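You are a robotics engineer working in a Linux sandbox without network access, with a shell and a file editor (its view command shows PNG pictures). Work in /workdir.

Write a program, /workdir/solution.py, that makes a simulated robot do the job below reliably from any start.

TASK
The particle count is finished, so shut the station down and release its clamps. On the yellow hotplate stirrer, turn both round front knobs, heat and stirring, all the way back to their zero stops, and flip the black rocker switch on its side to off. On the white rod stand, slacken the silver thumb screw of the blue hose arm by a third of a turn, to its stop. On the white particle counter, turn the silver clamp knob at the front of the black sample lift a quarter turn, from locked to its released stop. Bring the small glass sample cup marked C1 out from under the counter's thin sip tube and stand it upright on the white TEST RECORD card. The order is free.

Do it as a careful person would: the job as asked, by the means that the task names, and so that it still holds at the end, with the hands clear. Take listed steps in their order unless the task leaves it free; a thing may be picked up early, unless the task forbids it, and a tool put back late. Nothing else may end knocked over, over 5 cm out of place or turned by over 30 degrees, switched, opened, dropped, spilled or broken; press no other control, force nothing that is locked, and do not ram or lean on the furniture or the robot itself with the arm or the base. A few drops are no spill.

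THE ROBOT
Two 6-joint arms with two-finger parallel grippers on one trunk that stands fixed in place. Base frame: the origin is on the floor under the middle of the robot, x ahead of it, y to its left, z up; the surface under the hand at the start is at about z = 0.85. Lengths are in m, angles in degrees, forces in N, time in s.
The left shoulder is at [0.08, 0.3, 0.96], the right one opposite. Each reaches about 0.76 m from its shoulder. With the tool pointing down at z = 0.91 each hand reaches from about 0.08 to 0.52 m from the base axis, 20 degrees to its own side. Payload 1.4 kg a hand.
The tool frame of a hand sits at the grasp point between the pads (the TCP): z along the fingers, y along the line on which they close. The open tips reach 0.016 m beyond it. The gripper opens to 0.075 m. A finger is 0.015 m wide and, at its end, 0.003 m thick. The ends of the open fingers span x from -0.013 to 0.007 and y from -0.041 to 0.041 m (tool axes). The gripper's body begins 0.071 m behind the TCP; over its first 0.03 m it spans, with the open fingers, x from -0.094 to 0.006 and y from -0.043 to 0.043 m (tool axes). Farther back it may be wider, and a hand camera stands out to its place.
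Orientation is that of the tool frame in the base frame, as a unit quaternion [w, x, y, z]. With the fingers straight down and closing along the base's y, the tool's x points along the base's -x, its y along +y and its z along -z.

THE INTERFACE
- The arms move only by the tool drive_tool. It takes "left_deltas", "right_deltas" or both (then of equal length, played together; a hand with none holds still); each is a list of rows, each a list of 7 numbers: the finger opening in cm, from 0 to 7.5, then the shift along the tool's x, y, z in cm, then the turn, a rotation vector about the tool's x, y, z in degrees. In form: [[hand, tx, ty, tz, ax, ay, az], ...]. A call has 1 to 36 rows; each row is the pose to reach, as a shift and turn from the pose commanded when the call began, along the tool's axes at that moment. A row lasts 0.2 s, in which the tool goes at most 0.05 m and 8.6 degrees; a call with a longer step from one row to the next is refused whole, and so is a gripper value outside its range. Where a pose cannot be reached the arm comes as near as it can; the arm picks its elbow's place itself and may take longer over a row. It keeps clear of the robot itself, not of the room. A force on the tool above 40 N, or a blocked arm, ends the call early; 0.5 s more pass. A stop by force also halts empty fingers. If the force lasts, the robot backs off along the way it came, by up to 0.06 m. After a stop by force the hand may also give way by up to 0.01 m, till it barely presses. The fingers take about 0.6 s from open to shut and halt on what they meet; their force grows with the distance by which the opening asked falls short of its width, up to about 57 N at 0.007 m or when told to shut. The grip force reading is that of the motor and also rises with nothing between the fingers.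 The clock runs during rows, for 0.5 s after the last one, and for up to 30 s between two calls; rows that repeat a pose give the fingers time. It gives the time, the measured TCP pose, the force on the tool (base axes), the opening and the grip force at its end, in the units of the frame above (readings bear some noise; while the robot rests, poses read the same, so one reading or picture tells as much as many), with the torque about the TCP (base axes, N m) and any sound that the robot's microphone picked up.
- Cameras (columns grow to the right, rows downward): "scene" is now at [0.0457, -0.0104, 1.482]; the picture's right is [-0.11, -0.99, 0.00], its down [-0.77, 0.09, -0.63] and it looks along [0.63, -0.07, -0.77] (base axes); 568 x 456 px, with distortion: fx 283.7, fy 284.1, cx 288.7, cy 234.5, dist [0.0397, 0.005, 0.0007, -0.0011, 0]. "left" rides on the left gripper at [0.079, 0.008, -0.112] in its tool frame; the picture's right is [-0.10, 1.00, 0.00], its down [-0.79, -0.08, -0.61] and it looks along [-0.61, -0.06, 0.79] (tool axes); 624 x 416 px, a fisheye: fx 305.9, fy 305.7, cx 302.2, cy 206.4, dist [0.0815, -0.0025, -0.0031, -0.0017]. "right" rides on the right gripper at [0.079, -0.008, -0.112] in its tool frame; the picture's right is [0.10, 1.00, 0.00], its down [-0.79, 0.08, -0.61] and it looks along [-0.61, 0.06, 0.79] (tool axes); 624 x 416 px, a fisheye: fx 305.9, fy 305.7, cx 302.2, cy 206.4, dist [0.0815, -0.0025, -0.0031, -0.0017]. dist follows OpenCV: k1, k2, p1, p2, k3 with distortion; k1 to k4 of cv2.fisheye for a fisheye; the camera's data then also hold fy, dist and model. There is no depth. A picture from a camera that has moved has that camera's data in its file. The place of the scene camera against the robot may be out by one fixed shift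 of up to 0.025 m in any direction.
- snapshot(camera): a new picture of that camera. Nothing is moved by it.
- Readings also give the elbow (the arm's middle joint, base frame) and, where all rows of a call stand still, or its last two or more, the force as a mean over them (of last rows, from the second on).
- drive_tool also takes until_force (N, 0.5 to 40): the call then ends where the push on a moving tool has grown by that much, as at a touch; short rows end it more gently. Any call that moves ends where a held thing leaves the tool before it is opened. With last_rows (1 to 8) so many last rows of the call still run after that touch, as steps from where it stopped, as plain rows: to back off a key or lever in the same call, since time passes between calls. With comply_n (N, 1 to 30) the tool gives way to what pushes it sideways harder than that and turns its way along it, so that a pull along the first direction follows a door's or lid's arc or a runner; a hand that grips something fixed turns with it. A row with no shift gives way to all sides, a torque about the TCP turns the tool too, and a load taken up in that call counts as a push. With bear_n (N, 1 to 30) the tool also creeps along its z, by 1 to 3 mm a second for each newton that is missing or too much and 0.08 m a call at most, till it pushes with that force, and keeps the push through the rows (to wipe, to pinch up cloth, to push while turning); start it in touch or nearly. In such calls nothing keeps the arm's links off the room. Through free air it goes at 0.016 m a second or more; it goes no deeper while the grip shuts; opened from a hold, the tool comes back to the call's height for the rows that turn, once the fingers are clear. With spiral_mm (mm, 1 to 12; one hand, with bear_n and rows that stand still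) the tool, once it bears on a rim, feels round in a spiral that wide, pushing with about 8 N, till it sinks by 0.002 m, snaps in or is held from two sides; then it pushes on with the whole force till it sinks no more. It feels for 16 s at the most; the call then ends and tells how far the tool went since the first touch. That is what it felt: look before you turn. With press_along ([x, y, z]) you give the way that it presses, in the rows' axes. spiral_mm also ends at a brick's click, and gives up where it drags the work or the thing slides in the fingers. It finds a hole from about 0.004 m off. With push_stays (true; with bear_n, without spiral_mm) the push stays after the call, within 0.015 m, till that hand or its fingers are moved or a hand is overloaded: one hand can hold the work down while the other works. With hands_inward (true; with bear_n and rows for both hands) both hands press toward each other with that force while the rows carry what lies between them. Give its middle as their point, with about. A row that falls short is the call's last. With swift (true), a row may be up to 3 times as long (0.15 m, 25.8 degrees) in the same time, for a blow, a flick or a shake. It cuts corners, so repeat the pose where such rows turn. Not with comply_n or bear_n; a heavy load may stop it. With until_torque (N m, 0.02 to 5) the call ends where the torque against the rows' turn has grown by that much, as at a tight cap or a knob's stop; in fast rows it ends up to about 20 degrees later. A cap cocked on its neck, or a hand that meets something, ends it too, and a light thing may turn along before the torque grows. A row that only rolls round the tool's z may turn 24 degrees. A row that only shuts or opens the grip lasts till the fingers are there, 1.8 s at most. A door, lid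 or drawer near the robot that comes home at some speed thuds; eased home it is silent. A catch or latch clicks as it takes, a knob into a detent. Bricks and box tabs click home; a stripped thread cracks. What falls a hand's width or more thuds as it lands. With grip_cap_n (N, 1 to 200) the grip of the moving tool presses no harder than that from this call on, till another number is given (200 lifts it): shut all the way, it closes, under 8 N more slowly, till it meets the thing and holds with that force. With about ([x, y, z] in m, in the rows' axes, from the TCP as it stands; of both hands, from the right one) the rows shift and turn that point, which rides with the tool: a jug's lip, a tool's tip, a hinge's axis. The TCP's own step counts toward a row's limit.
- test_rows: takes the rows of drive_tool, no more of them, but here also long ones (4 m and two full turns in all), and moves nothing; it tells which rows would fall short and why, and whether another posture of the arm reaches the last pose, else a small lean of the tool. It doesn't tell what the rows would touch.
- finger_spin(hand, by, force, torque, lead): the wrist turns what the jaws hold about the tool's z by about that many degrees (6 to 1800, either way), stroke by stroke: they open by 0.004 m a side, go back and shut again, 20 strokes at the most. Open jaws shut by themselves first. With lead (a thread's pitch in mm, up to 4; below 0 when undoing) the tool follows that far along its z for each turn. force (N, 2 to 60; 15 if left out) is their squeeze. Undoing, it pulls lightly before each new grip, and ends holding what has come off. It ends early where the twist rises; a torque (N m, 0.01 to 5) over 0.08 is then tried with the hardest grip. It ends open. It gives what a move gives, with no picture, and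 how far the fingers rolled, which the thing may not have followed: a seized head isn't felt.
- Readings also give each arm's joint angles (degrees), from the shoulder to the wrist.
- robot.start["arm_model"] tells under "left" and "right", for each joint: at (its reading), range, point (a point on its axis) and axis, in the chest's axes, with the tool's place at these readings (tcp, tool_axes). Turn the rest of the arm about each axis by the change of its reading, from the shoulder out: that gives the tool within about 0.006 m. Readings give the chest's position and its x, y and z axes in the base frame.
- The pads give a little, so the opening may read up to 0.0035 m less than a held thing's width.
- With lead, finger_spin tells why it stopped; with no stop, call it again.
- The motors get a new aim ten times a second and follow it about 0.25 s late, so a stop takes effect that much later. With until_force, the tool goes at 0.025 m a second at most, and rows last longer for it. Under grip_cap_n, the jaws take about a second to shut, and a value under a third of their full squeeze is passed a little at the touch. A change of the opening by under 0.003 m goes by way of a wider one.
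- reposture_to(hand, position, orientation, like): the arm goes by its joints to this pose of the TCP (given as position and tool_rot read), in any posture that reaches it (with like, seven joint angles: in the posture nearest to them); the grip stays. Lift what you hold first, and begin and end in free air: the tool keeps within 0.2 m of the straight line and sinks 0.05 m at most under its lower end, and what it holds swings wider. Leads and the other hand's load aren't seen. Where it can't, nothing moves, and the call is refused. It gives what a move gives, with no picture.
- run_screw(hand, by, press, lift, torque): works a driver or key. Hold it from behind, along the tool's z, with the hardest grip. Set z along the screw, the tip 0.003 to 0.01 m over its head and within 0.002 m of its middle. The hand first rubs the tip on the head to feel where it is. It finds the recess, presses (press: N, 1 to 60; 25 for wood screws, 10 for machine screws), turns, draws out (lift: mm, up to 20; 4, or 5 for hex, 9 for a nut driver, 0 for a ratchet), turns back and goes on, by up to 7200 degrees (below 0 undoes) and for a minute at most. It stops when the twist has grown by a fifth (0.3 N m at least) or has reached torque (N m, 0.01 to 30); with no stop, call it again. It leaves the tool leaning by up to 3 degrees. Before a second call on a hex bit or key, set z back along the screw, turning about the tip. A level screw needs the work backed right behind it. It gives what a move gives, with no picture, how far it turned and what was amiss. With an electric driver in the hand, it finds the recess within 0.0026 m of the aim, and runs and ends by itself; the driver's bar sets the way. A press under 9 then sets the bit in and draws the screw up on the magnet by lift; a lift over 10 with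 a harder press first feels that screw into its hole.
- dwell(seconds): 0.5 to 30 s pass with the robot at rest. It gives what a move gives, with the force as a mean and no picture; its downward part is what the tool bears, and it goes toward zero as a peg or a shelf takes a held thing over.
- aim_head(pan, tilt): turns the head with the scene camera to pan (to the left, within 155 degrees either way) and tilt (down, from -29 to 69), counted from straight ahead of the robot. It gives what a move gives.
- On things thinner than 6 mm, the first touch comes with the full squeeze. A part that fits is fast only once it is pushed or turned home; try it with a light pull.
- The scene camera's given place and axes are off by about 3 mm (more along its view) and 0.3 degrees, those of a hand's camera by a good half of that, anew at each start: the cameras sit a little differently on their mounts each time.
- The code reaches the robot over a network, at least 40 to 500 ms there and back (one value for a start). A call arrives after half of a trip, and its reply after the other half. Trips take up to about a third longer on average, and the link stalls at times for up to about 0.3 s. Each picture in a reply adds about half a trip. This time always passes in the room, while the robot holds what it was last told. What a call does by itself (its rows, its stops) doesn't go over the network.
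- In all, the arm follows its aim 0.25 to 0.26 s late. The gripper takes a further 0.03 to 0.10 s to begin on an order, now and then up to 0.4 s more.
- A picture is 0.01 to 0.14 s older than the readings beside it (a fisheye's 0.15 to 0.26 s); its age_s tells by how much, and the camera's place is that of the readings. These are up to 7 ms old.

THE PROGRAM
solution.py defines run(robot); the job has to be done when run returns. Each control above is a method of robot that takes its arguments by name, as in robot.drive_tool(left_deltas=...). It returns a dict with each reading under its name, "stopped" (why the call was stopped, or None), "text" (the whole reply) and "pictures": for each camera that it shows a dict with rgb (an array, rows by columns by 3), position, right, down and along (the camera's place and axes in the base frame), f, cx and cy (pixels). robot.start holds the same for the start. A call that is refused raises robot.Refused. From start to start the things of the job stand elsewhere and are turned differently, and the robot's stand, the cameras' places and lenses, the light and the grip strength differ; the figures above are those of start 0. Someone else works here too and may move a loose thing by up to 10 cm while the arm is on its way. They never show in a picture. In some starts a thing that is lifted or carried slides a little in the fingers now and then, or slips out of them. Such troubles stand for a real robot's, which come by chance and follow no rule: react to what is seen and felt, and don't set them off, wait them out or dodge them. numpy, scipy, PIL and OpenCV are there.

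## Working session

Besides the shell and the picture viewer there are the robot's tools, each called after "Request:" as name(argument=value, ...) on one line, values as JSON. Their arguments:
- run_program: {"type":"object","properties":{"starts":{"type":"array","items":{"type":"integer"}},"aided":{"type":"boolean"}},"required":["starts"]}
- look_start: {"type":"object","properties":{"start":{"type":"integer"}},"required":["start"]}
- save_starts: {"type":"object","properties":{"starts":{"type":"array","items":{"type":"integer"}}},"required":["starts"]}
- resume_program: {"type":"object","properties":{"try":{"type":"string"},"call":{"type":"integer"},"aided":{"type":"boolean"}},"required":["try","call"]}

Start 0 reads:
time: 0.0
left_position: [0.394, 0.2987, 0.8871]
left_tool_rot: [-0.006, 0.006, 1.0, 0.004]
left_wrist_force: [0.3, -0.1, -0.5]
left_ft_torque: [-0.01, -0.04, 0.02]
left_opening: 0.0746
left_grasp_force: 0.2
left_joint angles: [0.5, 26.7, 0.0, 93.0, 61.1, 90.4, -0.2]
left_elbow: [0.1999, 0.2996, 1.1966]
right_position: [0.3956, -0.3028, 0.8845]
right_tool_rot: [-0.004, 0.001, 1.0, -0.003]
right_wrist_force: [-0.6, -0.4, -0.5]
right_ft_torque: [0.01, -0.02, 0.0]
right_opening: 0.0748
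right_grasp_force: 0.0
right_joint angles: [-0.3, 26.8, 0.0, 93.3, 60.2, 90.3, -0.2]
right_elbow: [0.1979, -0.3007, 1.1963]
chest position: [-0.0001, 0.0002, 0.96]
chest axes: [[1.0, 0.0, 0.0], [0.0, 1.0, 0.0], [0.0, 0.0, 1.0]]
head pan, tilt: [-6.5, 50.6]
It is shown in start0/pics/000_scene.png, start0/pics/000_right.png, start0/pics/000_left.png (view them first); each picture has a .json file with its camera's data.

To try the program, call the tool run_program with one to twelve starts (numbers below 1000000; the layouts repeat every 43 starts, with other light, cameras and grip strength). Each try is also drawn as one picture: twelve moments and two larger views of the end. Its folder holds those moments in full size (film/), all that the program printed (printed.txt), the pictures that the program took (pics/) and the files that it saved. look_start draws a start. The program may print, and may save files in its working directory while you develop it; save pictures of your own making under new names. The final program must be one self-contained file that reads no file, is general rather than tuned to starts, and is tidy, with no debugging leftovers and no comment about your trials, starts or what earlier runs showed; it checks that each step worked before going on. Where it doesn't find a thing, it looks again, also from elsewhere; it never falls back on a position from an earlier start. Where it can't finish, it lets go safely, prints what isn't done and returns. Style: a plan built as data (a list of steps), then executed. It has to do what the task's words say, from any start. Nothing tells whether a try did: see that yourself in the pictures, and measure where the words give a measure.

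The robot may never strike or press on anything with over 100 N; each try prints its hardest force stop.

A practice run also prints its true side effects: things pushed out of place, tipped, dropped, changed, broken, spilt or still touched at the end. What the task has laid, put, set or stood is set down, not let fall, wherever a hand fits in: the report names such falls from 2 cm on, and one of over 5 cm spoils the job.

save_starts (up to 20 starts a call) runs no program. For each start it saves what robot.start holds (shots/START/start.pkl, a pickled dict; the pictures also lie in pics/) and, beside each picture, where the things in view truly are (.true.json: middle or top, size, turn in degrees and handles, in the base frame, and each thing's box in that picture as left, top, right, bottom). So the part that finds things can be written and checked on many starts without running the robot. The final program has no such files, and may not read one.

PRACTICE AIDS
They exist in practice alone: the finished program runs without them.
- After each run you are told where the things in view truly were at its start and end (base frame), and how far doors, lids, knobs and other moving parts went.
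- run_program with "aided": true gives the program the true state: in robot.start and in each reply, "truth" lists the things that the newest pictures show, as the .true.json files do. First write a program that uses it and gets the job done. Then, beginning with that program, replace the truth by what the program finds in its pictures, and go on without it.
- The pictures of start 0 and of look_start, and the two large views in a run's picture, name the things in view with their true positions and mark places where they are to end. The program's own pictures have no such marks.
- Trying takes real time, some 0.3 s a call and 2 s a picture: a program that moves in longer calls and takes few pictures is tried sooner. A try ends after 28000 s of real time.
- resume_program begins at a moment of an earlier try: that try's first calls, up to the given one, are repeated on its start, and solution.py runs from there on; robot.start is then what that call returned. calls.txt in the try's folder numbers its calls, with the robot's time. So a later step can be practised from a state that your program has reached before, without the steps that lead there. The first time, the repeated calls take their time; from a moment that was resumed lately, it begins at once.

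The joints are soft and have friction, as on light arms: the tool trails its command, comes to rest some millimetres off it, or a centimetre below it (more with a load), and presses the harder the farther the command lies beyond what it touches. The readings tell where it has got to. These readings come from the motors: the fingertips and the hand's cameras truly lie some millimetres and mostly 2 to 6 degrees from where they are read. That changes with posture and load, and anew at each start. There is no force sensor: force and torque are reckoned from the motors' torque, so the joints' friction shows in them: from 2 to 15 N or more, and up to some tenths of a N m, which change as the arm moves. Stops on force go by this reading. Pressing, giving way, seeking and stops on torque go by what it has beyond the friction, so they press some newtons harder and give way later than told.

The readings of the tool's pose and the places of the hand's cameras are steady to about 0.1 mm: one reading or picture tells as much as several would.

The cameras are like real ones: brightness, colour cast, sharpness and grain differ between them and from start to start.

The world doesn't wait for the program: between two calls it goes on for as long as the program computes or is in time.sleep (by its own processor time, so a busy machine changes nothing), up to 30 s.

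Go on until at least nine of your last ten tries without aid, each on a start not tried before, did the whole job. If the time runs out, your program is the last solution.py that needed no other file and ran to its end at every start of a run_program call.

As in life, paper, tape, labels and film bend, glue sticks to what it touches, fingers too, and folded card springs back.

```bash
cd /workdir; ls -laR . | head -50; nproc; free -g; python3 -c "import numpy, scipy, cv2, PIL; print(numpy.__version__, scipy.__version__, cv2.__version__, PIL.__version__)"; python3 --version; pip list 2>/dev/null
```

```text
.:
total 16
drwxr-xr-x  4 agent agent 4096 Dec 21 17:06 .
drwxr-xr-x 22 root  root  4096 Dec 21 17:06 ..
drwxr-xr-x  2 agent agent 4096 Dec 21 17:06 pics
drwxr-xr-x  3 agent agent 4096 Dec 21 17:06 start0

./pics:
total 8
drwxr-xr-x 2 agent agent 4096 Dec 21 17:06 .
drwxr-xr-x 4 agent agent 4096 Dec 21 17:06 ..

./start0:
total 12
drwxr-xr-x 3 agent agent 4096 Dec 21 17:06 .
drwxr-xr-x 4 agent agent 4096 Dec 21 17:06 ..
drwxr-xr-x 2 agent agent 4096 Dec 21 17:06 pics

./start0/pics:
total 1072
drwxr-xr-x 2 agent agent   4096 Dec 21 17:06 .
drwxr-xr-x 3 agent agent   4096 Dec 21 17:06 ..
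-rw-r--r-- 1 agent agent    273 Jan  1  1970 000_left.json
-rw-r--r-- 1 agent agent 336027 Jan  1  1970 000_left.png
-rw-r--r-- 1 agent agent    278 Jan  1  1970 000_right.json
-rw-r--r-- 1 agent agent 374806 Jan  1  1970 000_right.png
-rw-r--r-- 1 agent agent    275 Jan  1  1970 000_scene.json
-rw-r--r-- 1 agent agent 359453 Jan  1  1970 000_scene.png
2
               total        used        free      shared  buff/cache   available
Mem:               3           0           3           0           0           3
Swap:              0           0           0
2.3.5 1.16.1 4.12.0 12.3.0
Python 3.13.15
```

View /workdir/start0/pics/000_scene.png

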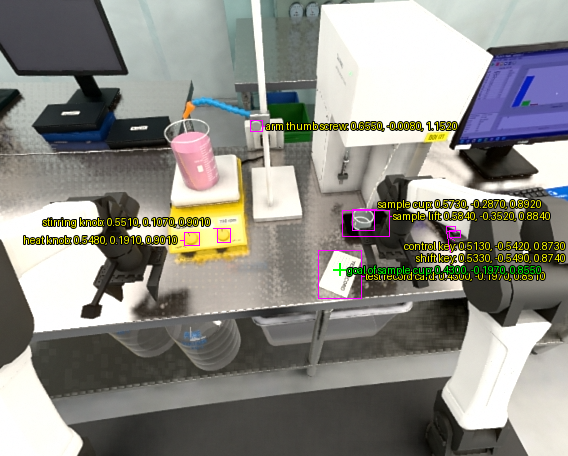

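View /workdir/start0/pics/000_right.png

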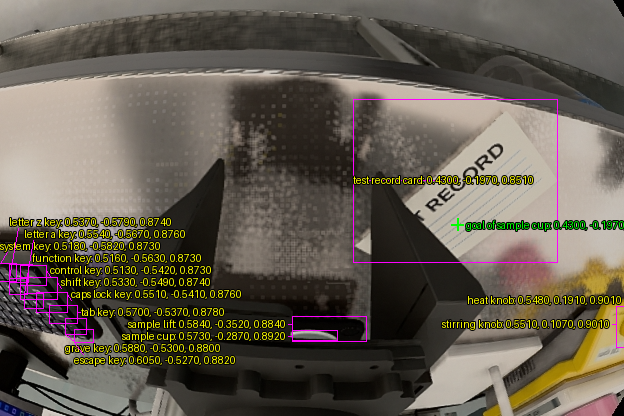

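View /workdir/start0/pics/000_left.png

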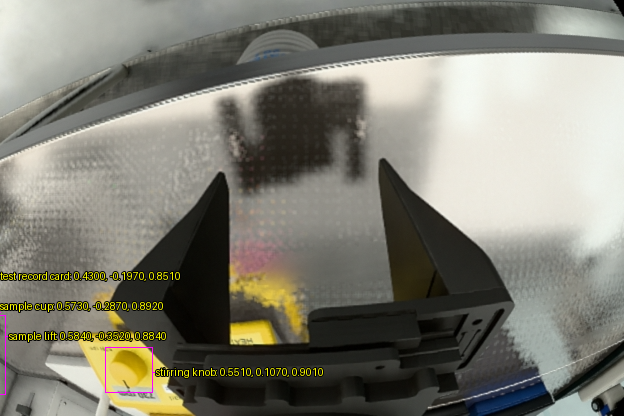

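Request:
save_starts(starts=[0,1,2,3,4,5,6,7,8,9,10,11,12,13,14,15,16,17,18,19])

```text
shots/0: start.pkl, pics/000_scene.true.json, pics/000_right.true.json, pics/000_left.true.json
shots/1: start.pkl, pics/000_scene.true.json, pics/000_right.true.json, pics/000_left.true.json
shots/2: start.pkl, pics/000_scene.true.json, pics/000_right.true.json, pics/000_left.true.json
shots/3: start.pkl, pics/000_scene.true.json, pics/000_right.true.json, pics/000_left.true.json
shots/4: start.pkl, pics/000_scene.true.json, pics/000_right.true.json, pics/000_left.true.json
shots/5: start.pkl, pics/000_scene.true.json, pics/000_right.true.json, pics/000_left.true.json
shots/6: start.pkl, pics/000_scene.true.json, pics/000_right.true.json, pics/000_left.true.json
shots/7: start.pkl, pics/000_scene.true.json, pics/000_right.true.json, pics/000_left.true.json
shots/8: start.pkl, pics/000_scene.true.json, pics/000_right.true.json, pics/000_left.true.json
shots/9: start.pkl, pics/000_scene.true.json, pics/000_right.true.json, pics/000_left.true.json
shots/10: start.pkl, pics/000_scene.true.json, pics/000_right.true.json, pics/000_left.true.json
shots/11: start.pkl, pics/000_scene.true.json, pics/000_right.true.json, pics/000_left.true.json
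shots/12: start.pkl, pics/000_scene.true.json, pics/000_right.true.json, pics/000_left.true.json
shots/13: start.pkl, pics/000_scene.true.json, pics/000_right.true.json, pics/000_left.true.json
shots/14: start.pkl, pics/000_scene.true.json, pics/000_right.true.json, pics/000_left.true.json
shots/15: start.pkl, pics/000_scene.true.json, pics/000_right.true.json, pics/000_left.true.json
shots/16: start.pkl, pics/000_scene.true.json, pics/000_right.true.json, pics/000_left.true.json
shots/17: start.pkl, pics/000_scene.true.json, pics/000_right.true.json, pics/000_left.true.json
shots/18: start.pkl, pics/000_scene.true.json, pics/000_right.true.json, pics/000_left.true.json
shots/19: start.pkl, pics/000_scene.true.json, pics/000_right.true.json, pics/000_left.true.json
```

```bash
cd /workdir; cat start0/pics/*.json; ls -R shots | head -40; ls pics | head
```

```text
{"position": [0.3165, 0.3068, 1.0006], "right": [0.1085, 0.994, 0.0055], "down": [0.7938, -0.09, 0.6015], "along": [0.5984, -0.061, -0.7988], "f": 305.9, "cx": 302.2, "cy": 206.4, "fy": 305.7, "dist": [0.0815, -0.0025, -0.0031, -0.0017], "model": "fisheye", "age_s": 0.218}{"position": [0.3169, -0.3096, 0.9961], "right": [-0.0968, 0.9953, -0.0063], "down": [0.7908, 0.0808, 0.6067], "along": [0.6044, 0.0537, -0.7949], "f": 305.9, "cx": 302.2, "cy": 206.4, "fy": 305.7, "dist": [0.0815, -0.0025, -0.0031, -0.0017], "model": "fisheye", "age_s": 0.186}{"position": [0.0457, -0.0104, 1.482], "right": [-0.1128, -0.9936, 0.0], "down": [-0.7681, 0.0872, -0.6344], "along": [0.6304, -0.0715, -0.773], "f": 283.7, "cx": 288.7, "cy": 234.5, "fy": 284.1, "dist": [0.0397, 0.005, 0.0007, -0.0011, 0], "model": "radial", "age_s": 0.047}shots:
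0
1
10
11
12
13
14
15
16
17
18
19
2
3
4
5
6
7
8
9

shots/0:
pics
start.pkl

shots/0/pics:
000_left.json
000_left.png
000_left.true.json
000_right.json
000_right.png
000_right.true.json
000_scene.json
000_scene.png
000_scene.true.json

shots/1:
pics
start.pkl
```

```bash
cd /workdir; cat shots/0/pics/000_scene.true.json; echo; python3 -c "
import pickle
d=pickle.load(open('shots/0/start.pkl','rb'))
for k,v in d.items():
    if k=='pictures':
        for c,p in v.items(): print(c,{a:(b if a!='rgb' else b.shape) for a,b in p.items()})
    else: print(repr(k),v)
"
```

```text
{"time_s": 0.0, "things": [{"name": "heat knob", "centre": [0.548, 0.191, 0.901], "handles": [[0.547, 0.191, 0.902]], "moves": "turns", "axis": [0.46, 0.02, -0.89], "pivot": [0.551, 0.192, 0.893], "now": 120.0, "shut_open": [0.0, 270.0], "box": [184, 232, 199, 245]}, {"name": "stirring knob", "centre": [0.551, 0.107, 0.901], "handles": [[0.551, 0.107, 0.902]], "moves": "turns", "axis": [0.46, 0.02, -0.89], "pivot": [0.555, 0.108, 0.893], "now": 135.0, "shut_open": [0.0, 270.0], "box": [217, 228, 230, 242]}, {"name": "arm thumb screw", "centre": [0.655, -0.008, 1.152], "handles": [[0.654, -0.008, 1.152]], "moves": "turns", "axis": [-1.0, 0.0, 0.0], "pivot": [0.67, -0.008, 1.152], "now": 0.0, "shut_open": [0.0, 120.0], "box": [250, 120, 262, 131]}, {"name": "sample cup", "centre": [0.573, -0.287, 0.892], "size": [0.057, 0.056, 0.036], "yaw": -170.0, "tilt": 0, "foot_top_z": [0.874, 0.91], "box": [352, 209, 374, 230]}, {"name": "test record card", "centre": [0.43, -0.197, 0.851], "size": [0.127, 0.076, 0.002], "yaw": 148.0, "tilt": 0, "foot_top_z": [0.85, 0.852], "box": [318, 250, 361, 298]}, {"name": "sample lift", "centre": [0.584, -0.352, 0.884], "handles": [[0.593, -0.394, 0.908]], "moves": "slides",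 "axis": [0.0, 0.0, 1.0], "now": -0.0, "shut_open": [0.0, 0.035], "box": [342, 210, 389, 236]}, {"name": "control key", "centre": [0.513, -0.542, 0.873], "handles": [[0.513, -0.542, 0.875]], "moves": "slides", "axis": [0.1, 0.01, -0.99], "now": -0.0, "shut_open": [0.0, 0.003], "box": [449, 230, 460, 237]}, {"name": "shift key", "centre": [0.533, -0.549, 0.874], "handles": [[0.533, -0.549, 0.877]], "moves": "slides", "axis": [0.1, 0.01, -0.99], "now": -0.0, "shut_open": [0.0, 0.003], "box": [446, 226, 455, 231]}, {"name": "caps lock key", "centre": [0.551, -0.541, 0.876], "handles": [[0.551, -0.541, 0.879]], "moves": "slides", "axis": [0.1, 0.01, -0.99], "now": -0.0, "shut_open": [0.0, 0.003]}, {"name": "function key", "centre": [0.516, -0.563, 0.873], "handles": [[0.515, -0.563, 0.875]], "moves": "slides", "axis": [0.1, 0.01, -0.99], "now": -0.0, "shut_open": [0.0, 0.003]}, {"name": "tab key", "centre": [0.57, -0.537, 0.878], "handles": [[0.569, -0.537, 0.881]], "moves": "slides", "axis": [0.1, 0.01, -0.99], "now": -0.0, "shut_open": [0.0, 0.003]}, {"name": "grave key", "centre": [0.588, -0.53, 0.88], "handles": [[0.587, -0.53, 0.883]], "moves": "slides", "axis": [0.1, 0.01, -0.99], "now": -0.0, "shut_open": [0.0, 0.003]}, {"name": "system key", "centre": [0.518, -0.582, 0.873], "handles": [[0.518, -0.582, 0.875]], "moves": "slides", "axis": [0.1, 0.01, -0.99], "now": -0.0, "shut_open": [0.0, 0.003]}, {"name": "escape key", "centre": [0.605, -0.527, 0.882], "handles": [[0.605, -0.527, 0.885]], "moves": "slides", "axis": [0.1, 0.01, -0.99], "now": -0.0, "shut_open": [0.0, 0.003]}, {"name": "letter a key", "centre": [0.554, -0.567, 0.876], "handles": [[0.554, -0.567, 0.879]], "moves": "slides", "axis": [0.1, 0.01, -0.99], "now": -0.0, "shut_open": [0.0, 0.003]}, {"name": "letter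 z key", "centre": [0.537, -0.579, 0.874], "handles": [[0.537, -0.579, 0.877]], "moves": "slides", "axis": [0.1, 0.01, -0.99], "now": -0.0, "shut_open": [0.0, 0.003]}]}
'stopped' None
'text' time: 0.0
left_position: [0.394, 0.2987, 0.8871]
left_tool_rot: [-0.006, 0.006, 1.0, 0.004]
left_wrist_force: [0.3, -0.1, -0.5]
left_ft_torque: [-0.01, -0.04, 0.02]
left_opening: 0.0746
left_grasp_force: 0.2
left_joint angles: [0.5, 26.7, 0.0, 93.0, 61.1, 90.4, -0.2]
left_elbow: [0.1999, 0.2996, 1.1966]
right_position: [0.3956, -0.3028, 0.8845]
right_tool_rot: [-0.004, 0.001, 1.0, -0.003]
right_wrist_force: [-0.6, -0.4, -0.5]
right_ft_torque: [0.01, -0.02, 0.0]
right_opening: 0.0748
right_grasp_force: 0.0
right_joint angles: [-0.3, 26.8, 0.0, 93.3, 60.2, 90.3, -0.2]
right_elbow: [0.1979, -0.3007, 1.1963]
chest position: [-0.0001, 0.0002, 0.96]
chest axes: [[1.0, 0.0, 0.0], [0.0, 1.0, 0.0], [0.0, 0.0, 1.0]]
head pan, tilt: [-6.5, 50.6]
'time' 0.0
'left_position' [0.394, 0.2987, 0.8871]
'left_tool_rot' [-0.006, 0.006, 1.0, 0.004]
'left_wrist_force' [0.3, -0.1, -0.5]
'left_ft_torque' [-0.01, -0.04, 0.02]
'left_opening' 0.0746
'left_grasp_force' 0.2
'left_joint angles' [0.5, 26.7, 0.0, 93.0, 61.1, 90.4, -0.2]
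'left_elbow' [0.1999, 0.2996, 1.1966]
'right_position' [0.3956, -0.3028, 0.8845]
'right_tool_rot' [-0.004, 0.001, 1.0, -0.003]
'right_wrist_force' [-0.6, -0.4, -0.5]
'right_ft_torque' [0.01, -0.02, 0.0]
'right_opening' 0.0748
'right_grasp_force' 0.0
'right_joint angles' [-0.3, 26.8, 0.0, 93.3, 60.2, 90.3, -0.2]
'right_elbow' [0.1979, -0.3007, 1.1963]
'chest position' [-0.0001, 0.0002, 0.96]
'chest axes' [[1.0, 0.0, 0.0], [0.0, 1.0, 0.0], [0.0, 0.0, 1.0]]
'head pan, tilt' [-6.5, 50.6]
scene {'position': array([ 0.0457, -0.0104,  1.482 ]), 'right': array([-0.1128, -0.9936,  0.    ]), 'down': array([-0.7681,  0.0872, -0.6344]), 'along': array([ 0.6304, -0.0715, -0.773 ]), 'f': 283.7, 'cx': 288.7, 'cy': 234.5, 'fy': 284.1, 'dist': array([ 0.0397,  0.005 ,  0.0007, -0.0011,  0.    ]), 'model': 'radial', 'age_s': 0.047, 'rgb': (456, 568, 3)}
right {'position': array([ 0.3169, -0.3096,  0.9961]), 'right': array([-0.0968,  0.9953, -0.0063]), 'down': array([0.7908, 0.0808, 0.6067]), 'along': array([ 0.6044,  0.0537, -0.7949]), 'f': 305.9, 'cx': 302.2, 'cy': 206.4, 'fy': 305.7, 'dist': array([ 0.0815, -0.0025, -0.0031, -0.0017]), 'model': 'fisheye', 'age_s': 0.186, 'rgb': (416, 624, 3)}
left {'position': array([0.3165, 0.3068, 1.0006]), 'right': array([0.1085, 0.994 , 0.0055]), 'down': array([ 0.7938, -0.09  ,  0.6015]), 'along': array([ 0.5984, -0.061 , -0.7988]), 'f': 305.9, 'cx': 302.2, 'cy': 206.4, 'fy': 305.7, 'dist': array([ 0.0815, -0.0025, -0.0031, -0.0017]), 'model': 'fisheye', 'age_s': 0.218, 'rgb': (416, 624, 3)}
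'arm_model' {'left': {'at': [0.47, 26.68, 0.0, 92.95, 61.09, 90.44, -0.19], 'range': [[-148.0, 173.0], [-88.0, 118.0], [0.0, 0.0], [2.0, 175.0], [-88.0, 88.0], [2.0, 178.0], [-118.0, 118.0]], 'point': [[0.06, 0.3, -0.0409], [0.08, 0.2998, 0.0], [0.08, 0.2998, 0.0], [0.1985, 0.2988, 0.2359], [0.4412, 0.2969, 0.1669], [0.4797, 0.2966, 0.0924], [0.4398, 0.2972, 0.0576]], 'axis': [[0.0, 0.0, -1.0], [0.0082, 1.0, 0.0], [0.0, 0.0, 0.0], [0.0082, 1.0, 0.0], [0.0082, 1.0, 0.0], [0.9999, -0.0082, -0.0126], [0.0125, -0.0078, 0.9999]], 'slides': [False, False, False, False, False, False, False], 'tcp': [0.3942, 0.2987, -0.0728], 'tool_axes': [[-0.9999, 0.0114, 0.0126], [0.0115, 0.9999, 0.0076], [-0.0125, 0.0078, -0.9999]]}, 'right': {'at': [-0.28, 26.81, 0.0, 93.31, 60.24, 90.34, -0.22], 'range': [[-148.0, 173.0], [-88.0, 118.0], [0.0, 0.0], [2.0, 175.0], [-88.0, 88.0], [2.0, 178.0], [-118.0, 118.0]], 'point': [[0.06, -0.3, -0.0409], [0.08, -0.3001, 0.0], [0.08, -0.3001, 0.0], [0.1991, -0.3006, 0.2356], [0.4411, -0.3018, 0.1646], [0.4801, -0.302, 0.0904], [0.4404, -0.302, 0.0553]], 'axis': [[0.0, 0.0, 1.0], [0.0048, 1.0, 0.0], [0.0, 0.0, 0.0], [0.0048, 1.0, 0.0], [0.0048, 1.0, 0.0], [-1.0, 0.0048, 0.0062], [-0.0062, -0.0059, -1.0]], 'slides': [False, False, False, False, False, False, False], 'tcp': [0.3956, -0.3028, -0.0754], 'tool_axes': [[-1.0, 0.001, 0.0062], [0.001, 1.0, -0.0059], [-0.0062, -0.0059, -1.0]]}}
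```

Request:
save_starts(starts=[20,21,22,23,24,25,26,27,28,29,30,31,32])

```text
shots/20: start.pkl, pics/000_scene.true.json, pics/000_right.true.json, pics/000_left.true.json
shots/21: start.pkl, pics/000_scene.true.json, pics/000_right.true.json, pics/000_left.true.json
shots/22: start.pkl, pics/000_scene.true.json, pics/000_right.true.json, pics/000_left.true.json
shots/23: start.pkl, pics/000_scene.true.json, pics/000_right.true.json, pics/000_left.true.json
shots/24: start.pkl, pics/000_scene.true.json, pics/000_right.true.json, pics/000_left.true.json
shots/25: start.pkl, pics/000_scene.true.json, pics/000_right.true.json, pics/000_left.true.json
shots/26: start.pkl, pics/000_scene.true.json, pics/000_right.true.json, pics/000_left.true.json
shots/27: start.pkl, pics/000_scene.true.json, pics/000_right.true.json, pics/000_left.true.json
shots/28: start.pkl, pics/000_scene.true.json, pics/000_right.true.json, pics/000_left.true.json
shots/29: start.pkl, pics/000_scene.true.json, pics/000_right.true.json, pics/000_left.true.json
shots/30: start.pkl, pics/000_scene.true.json, pics/000_right.true.json, pics/000_left.true.json
shots/31: start.pkl, pics/000_scene.true.json, pics/000_right.true.json, pics/000_left.true.json
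shots/32: start.pkl, pics/000_scene.true.json, pics/000_right.true.json, pics/000_left.true.json
```

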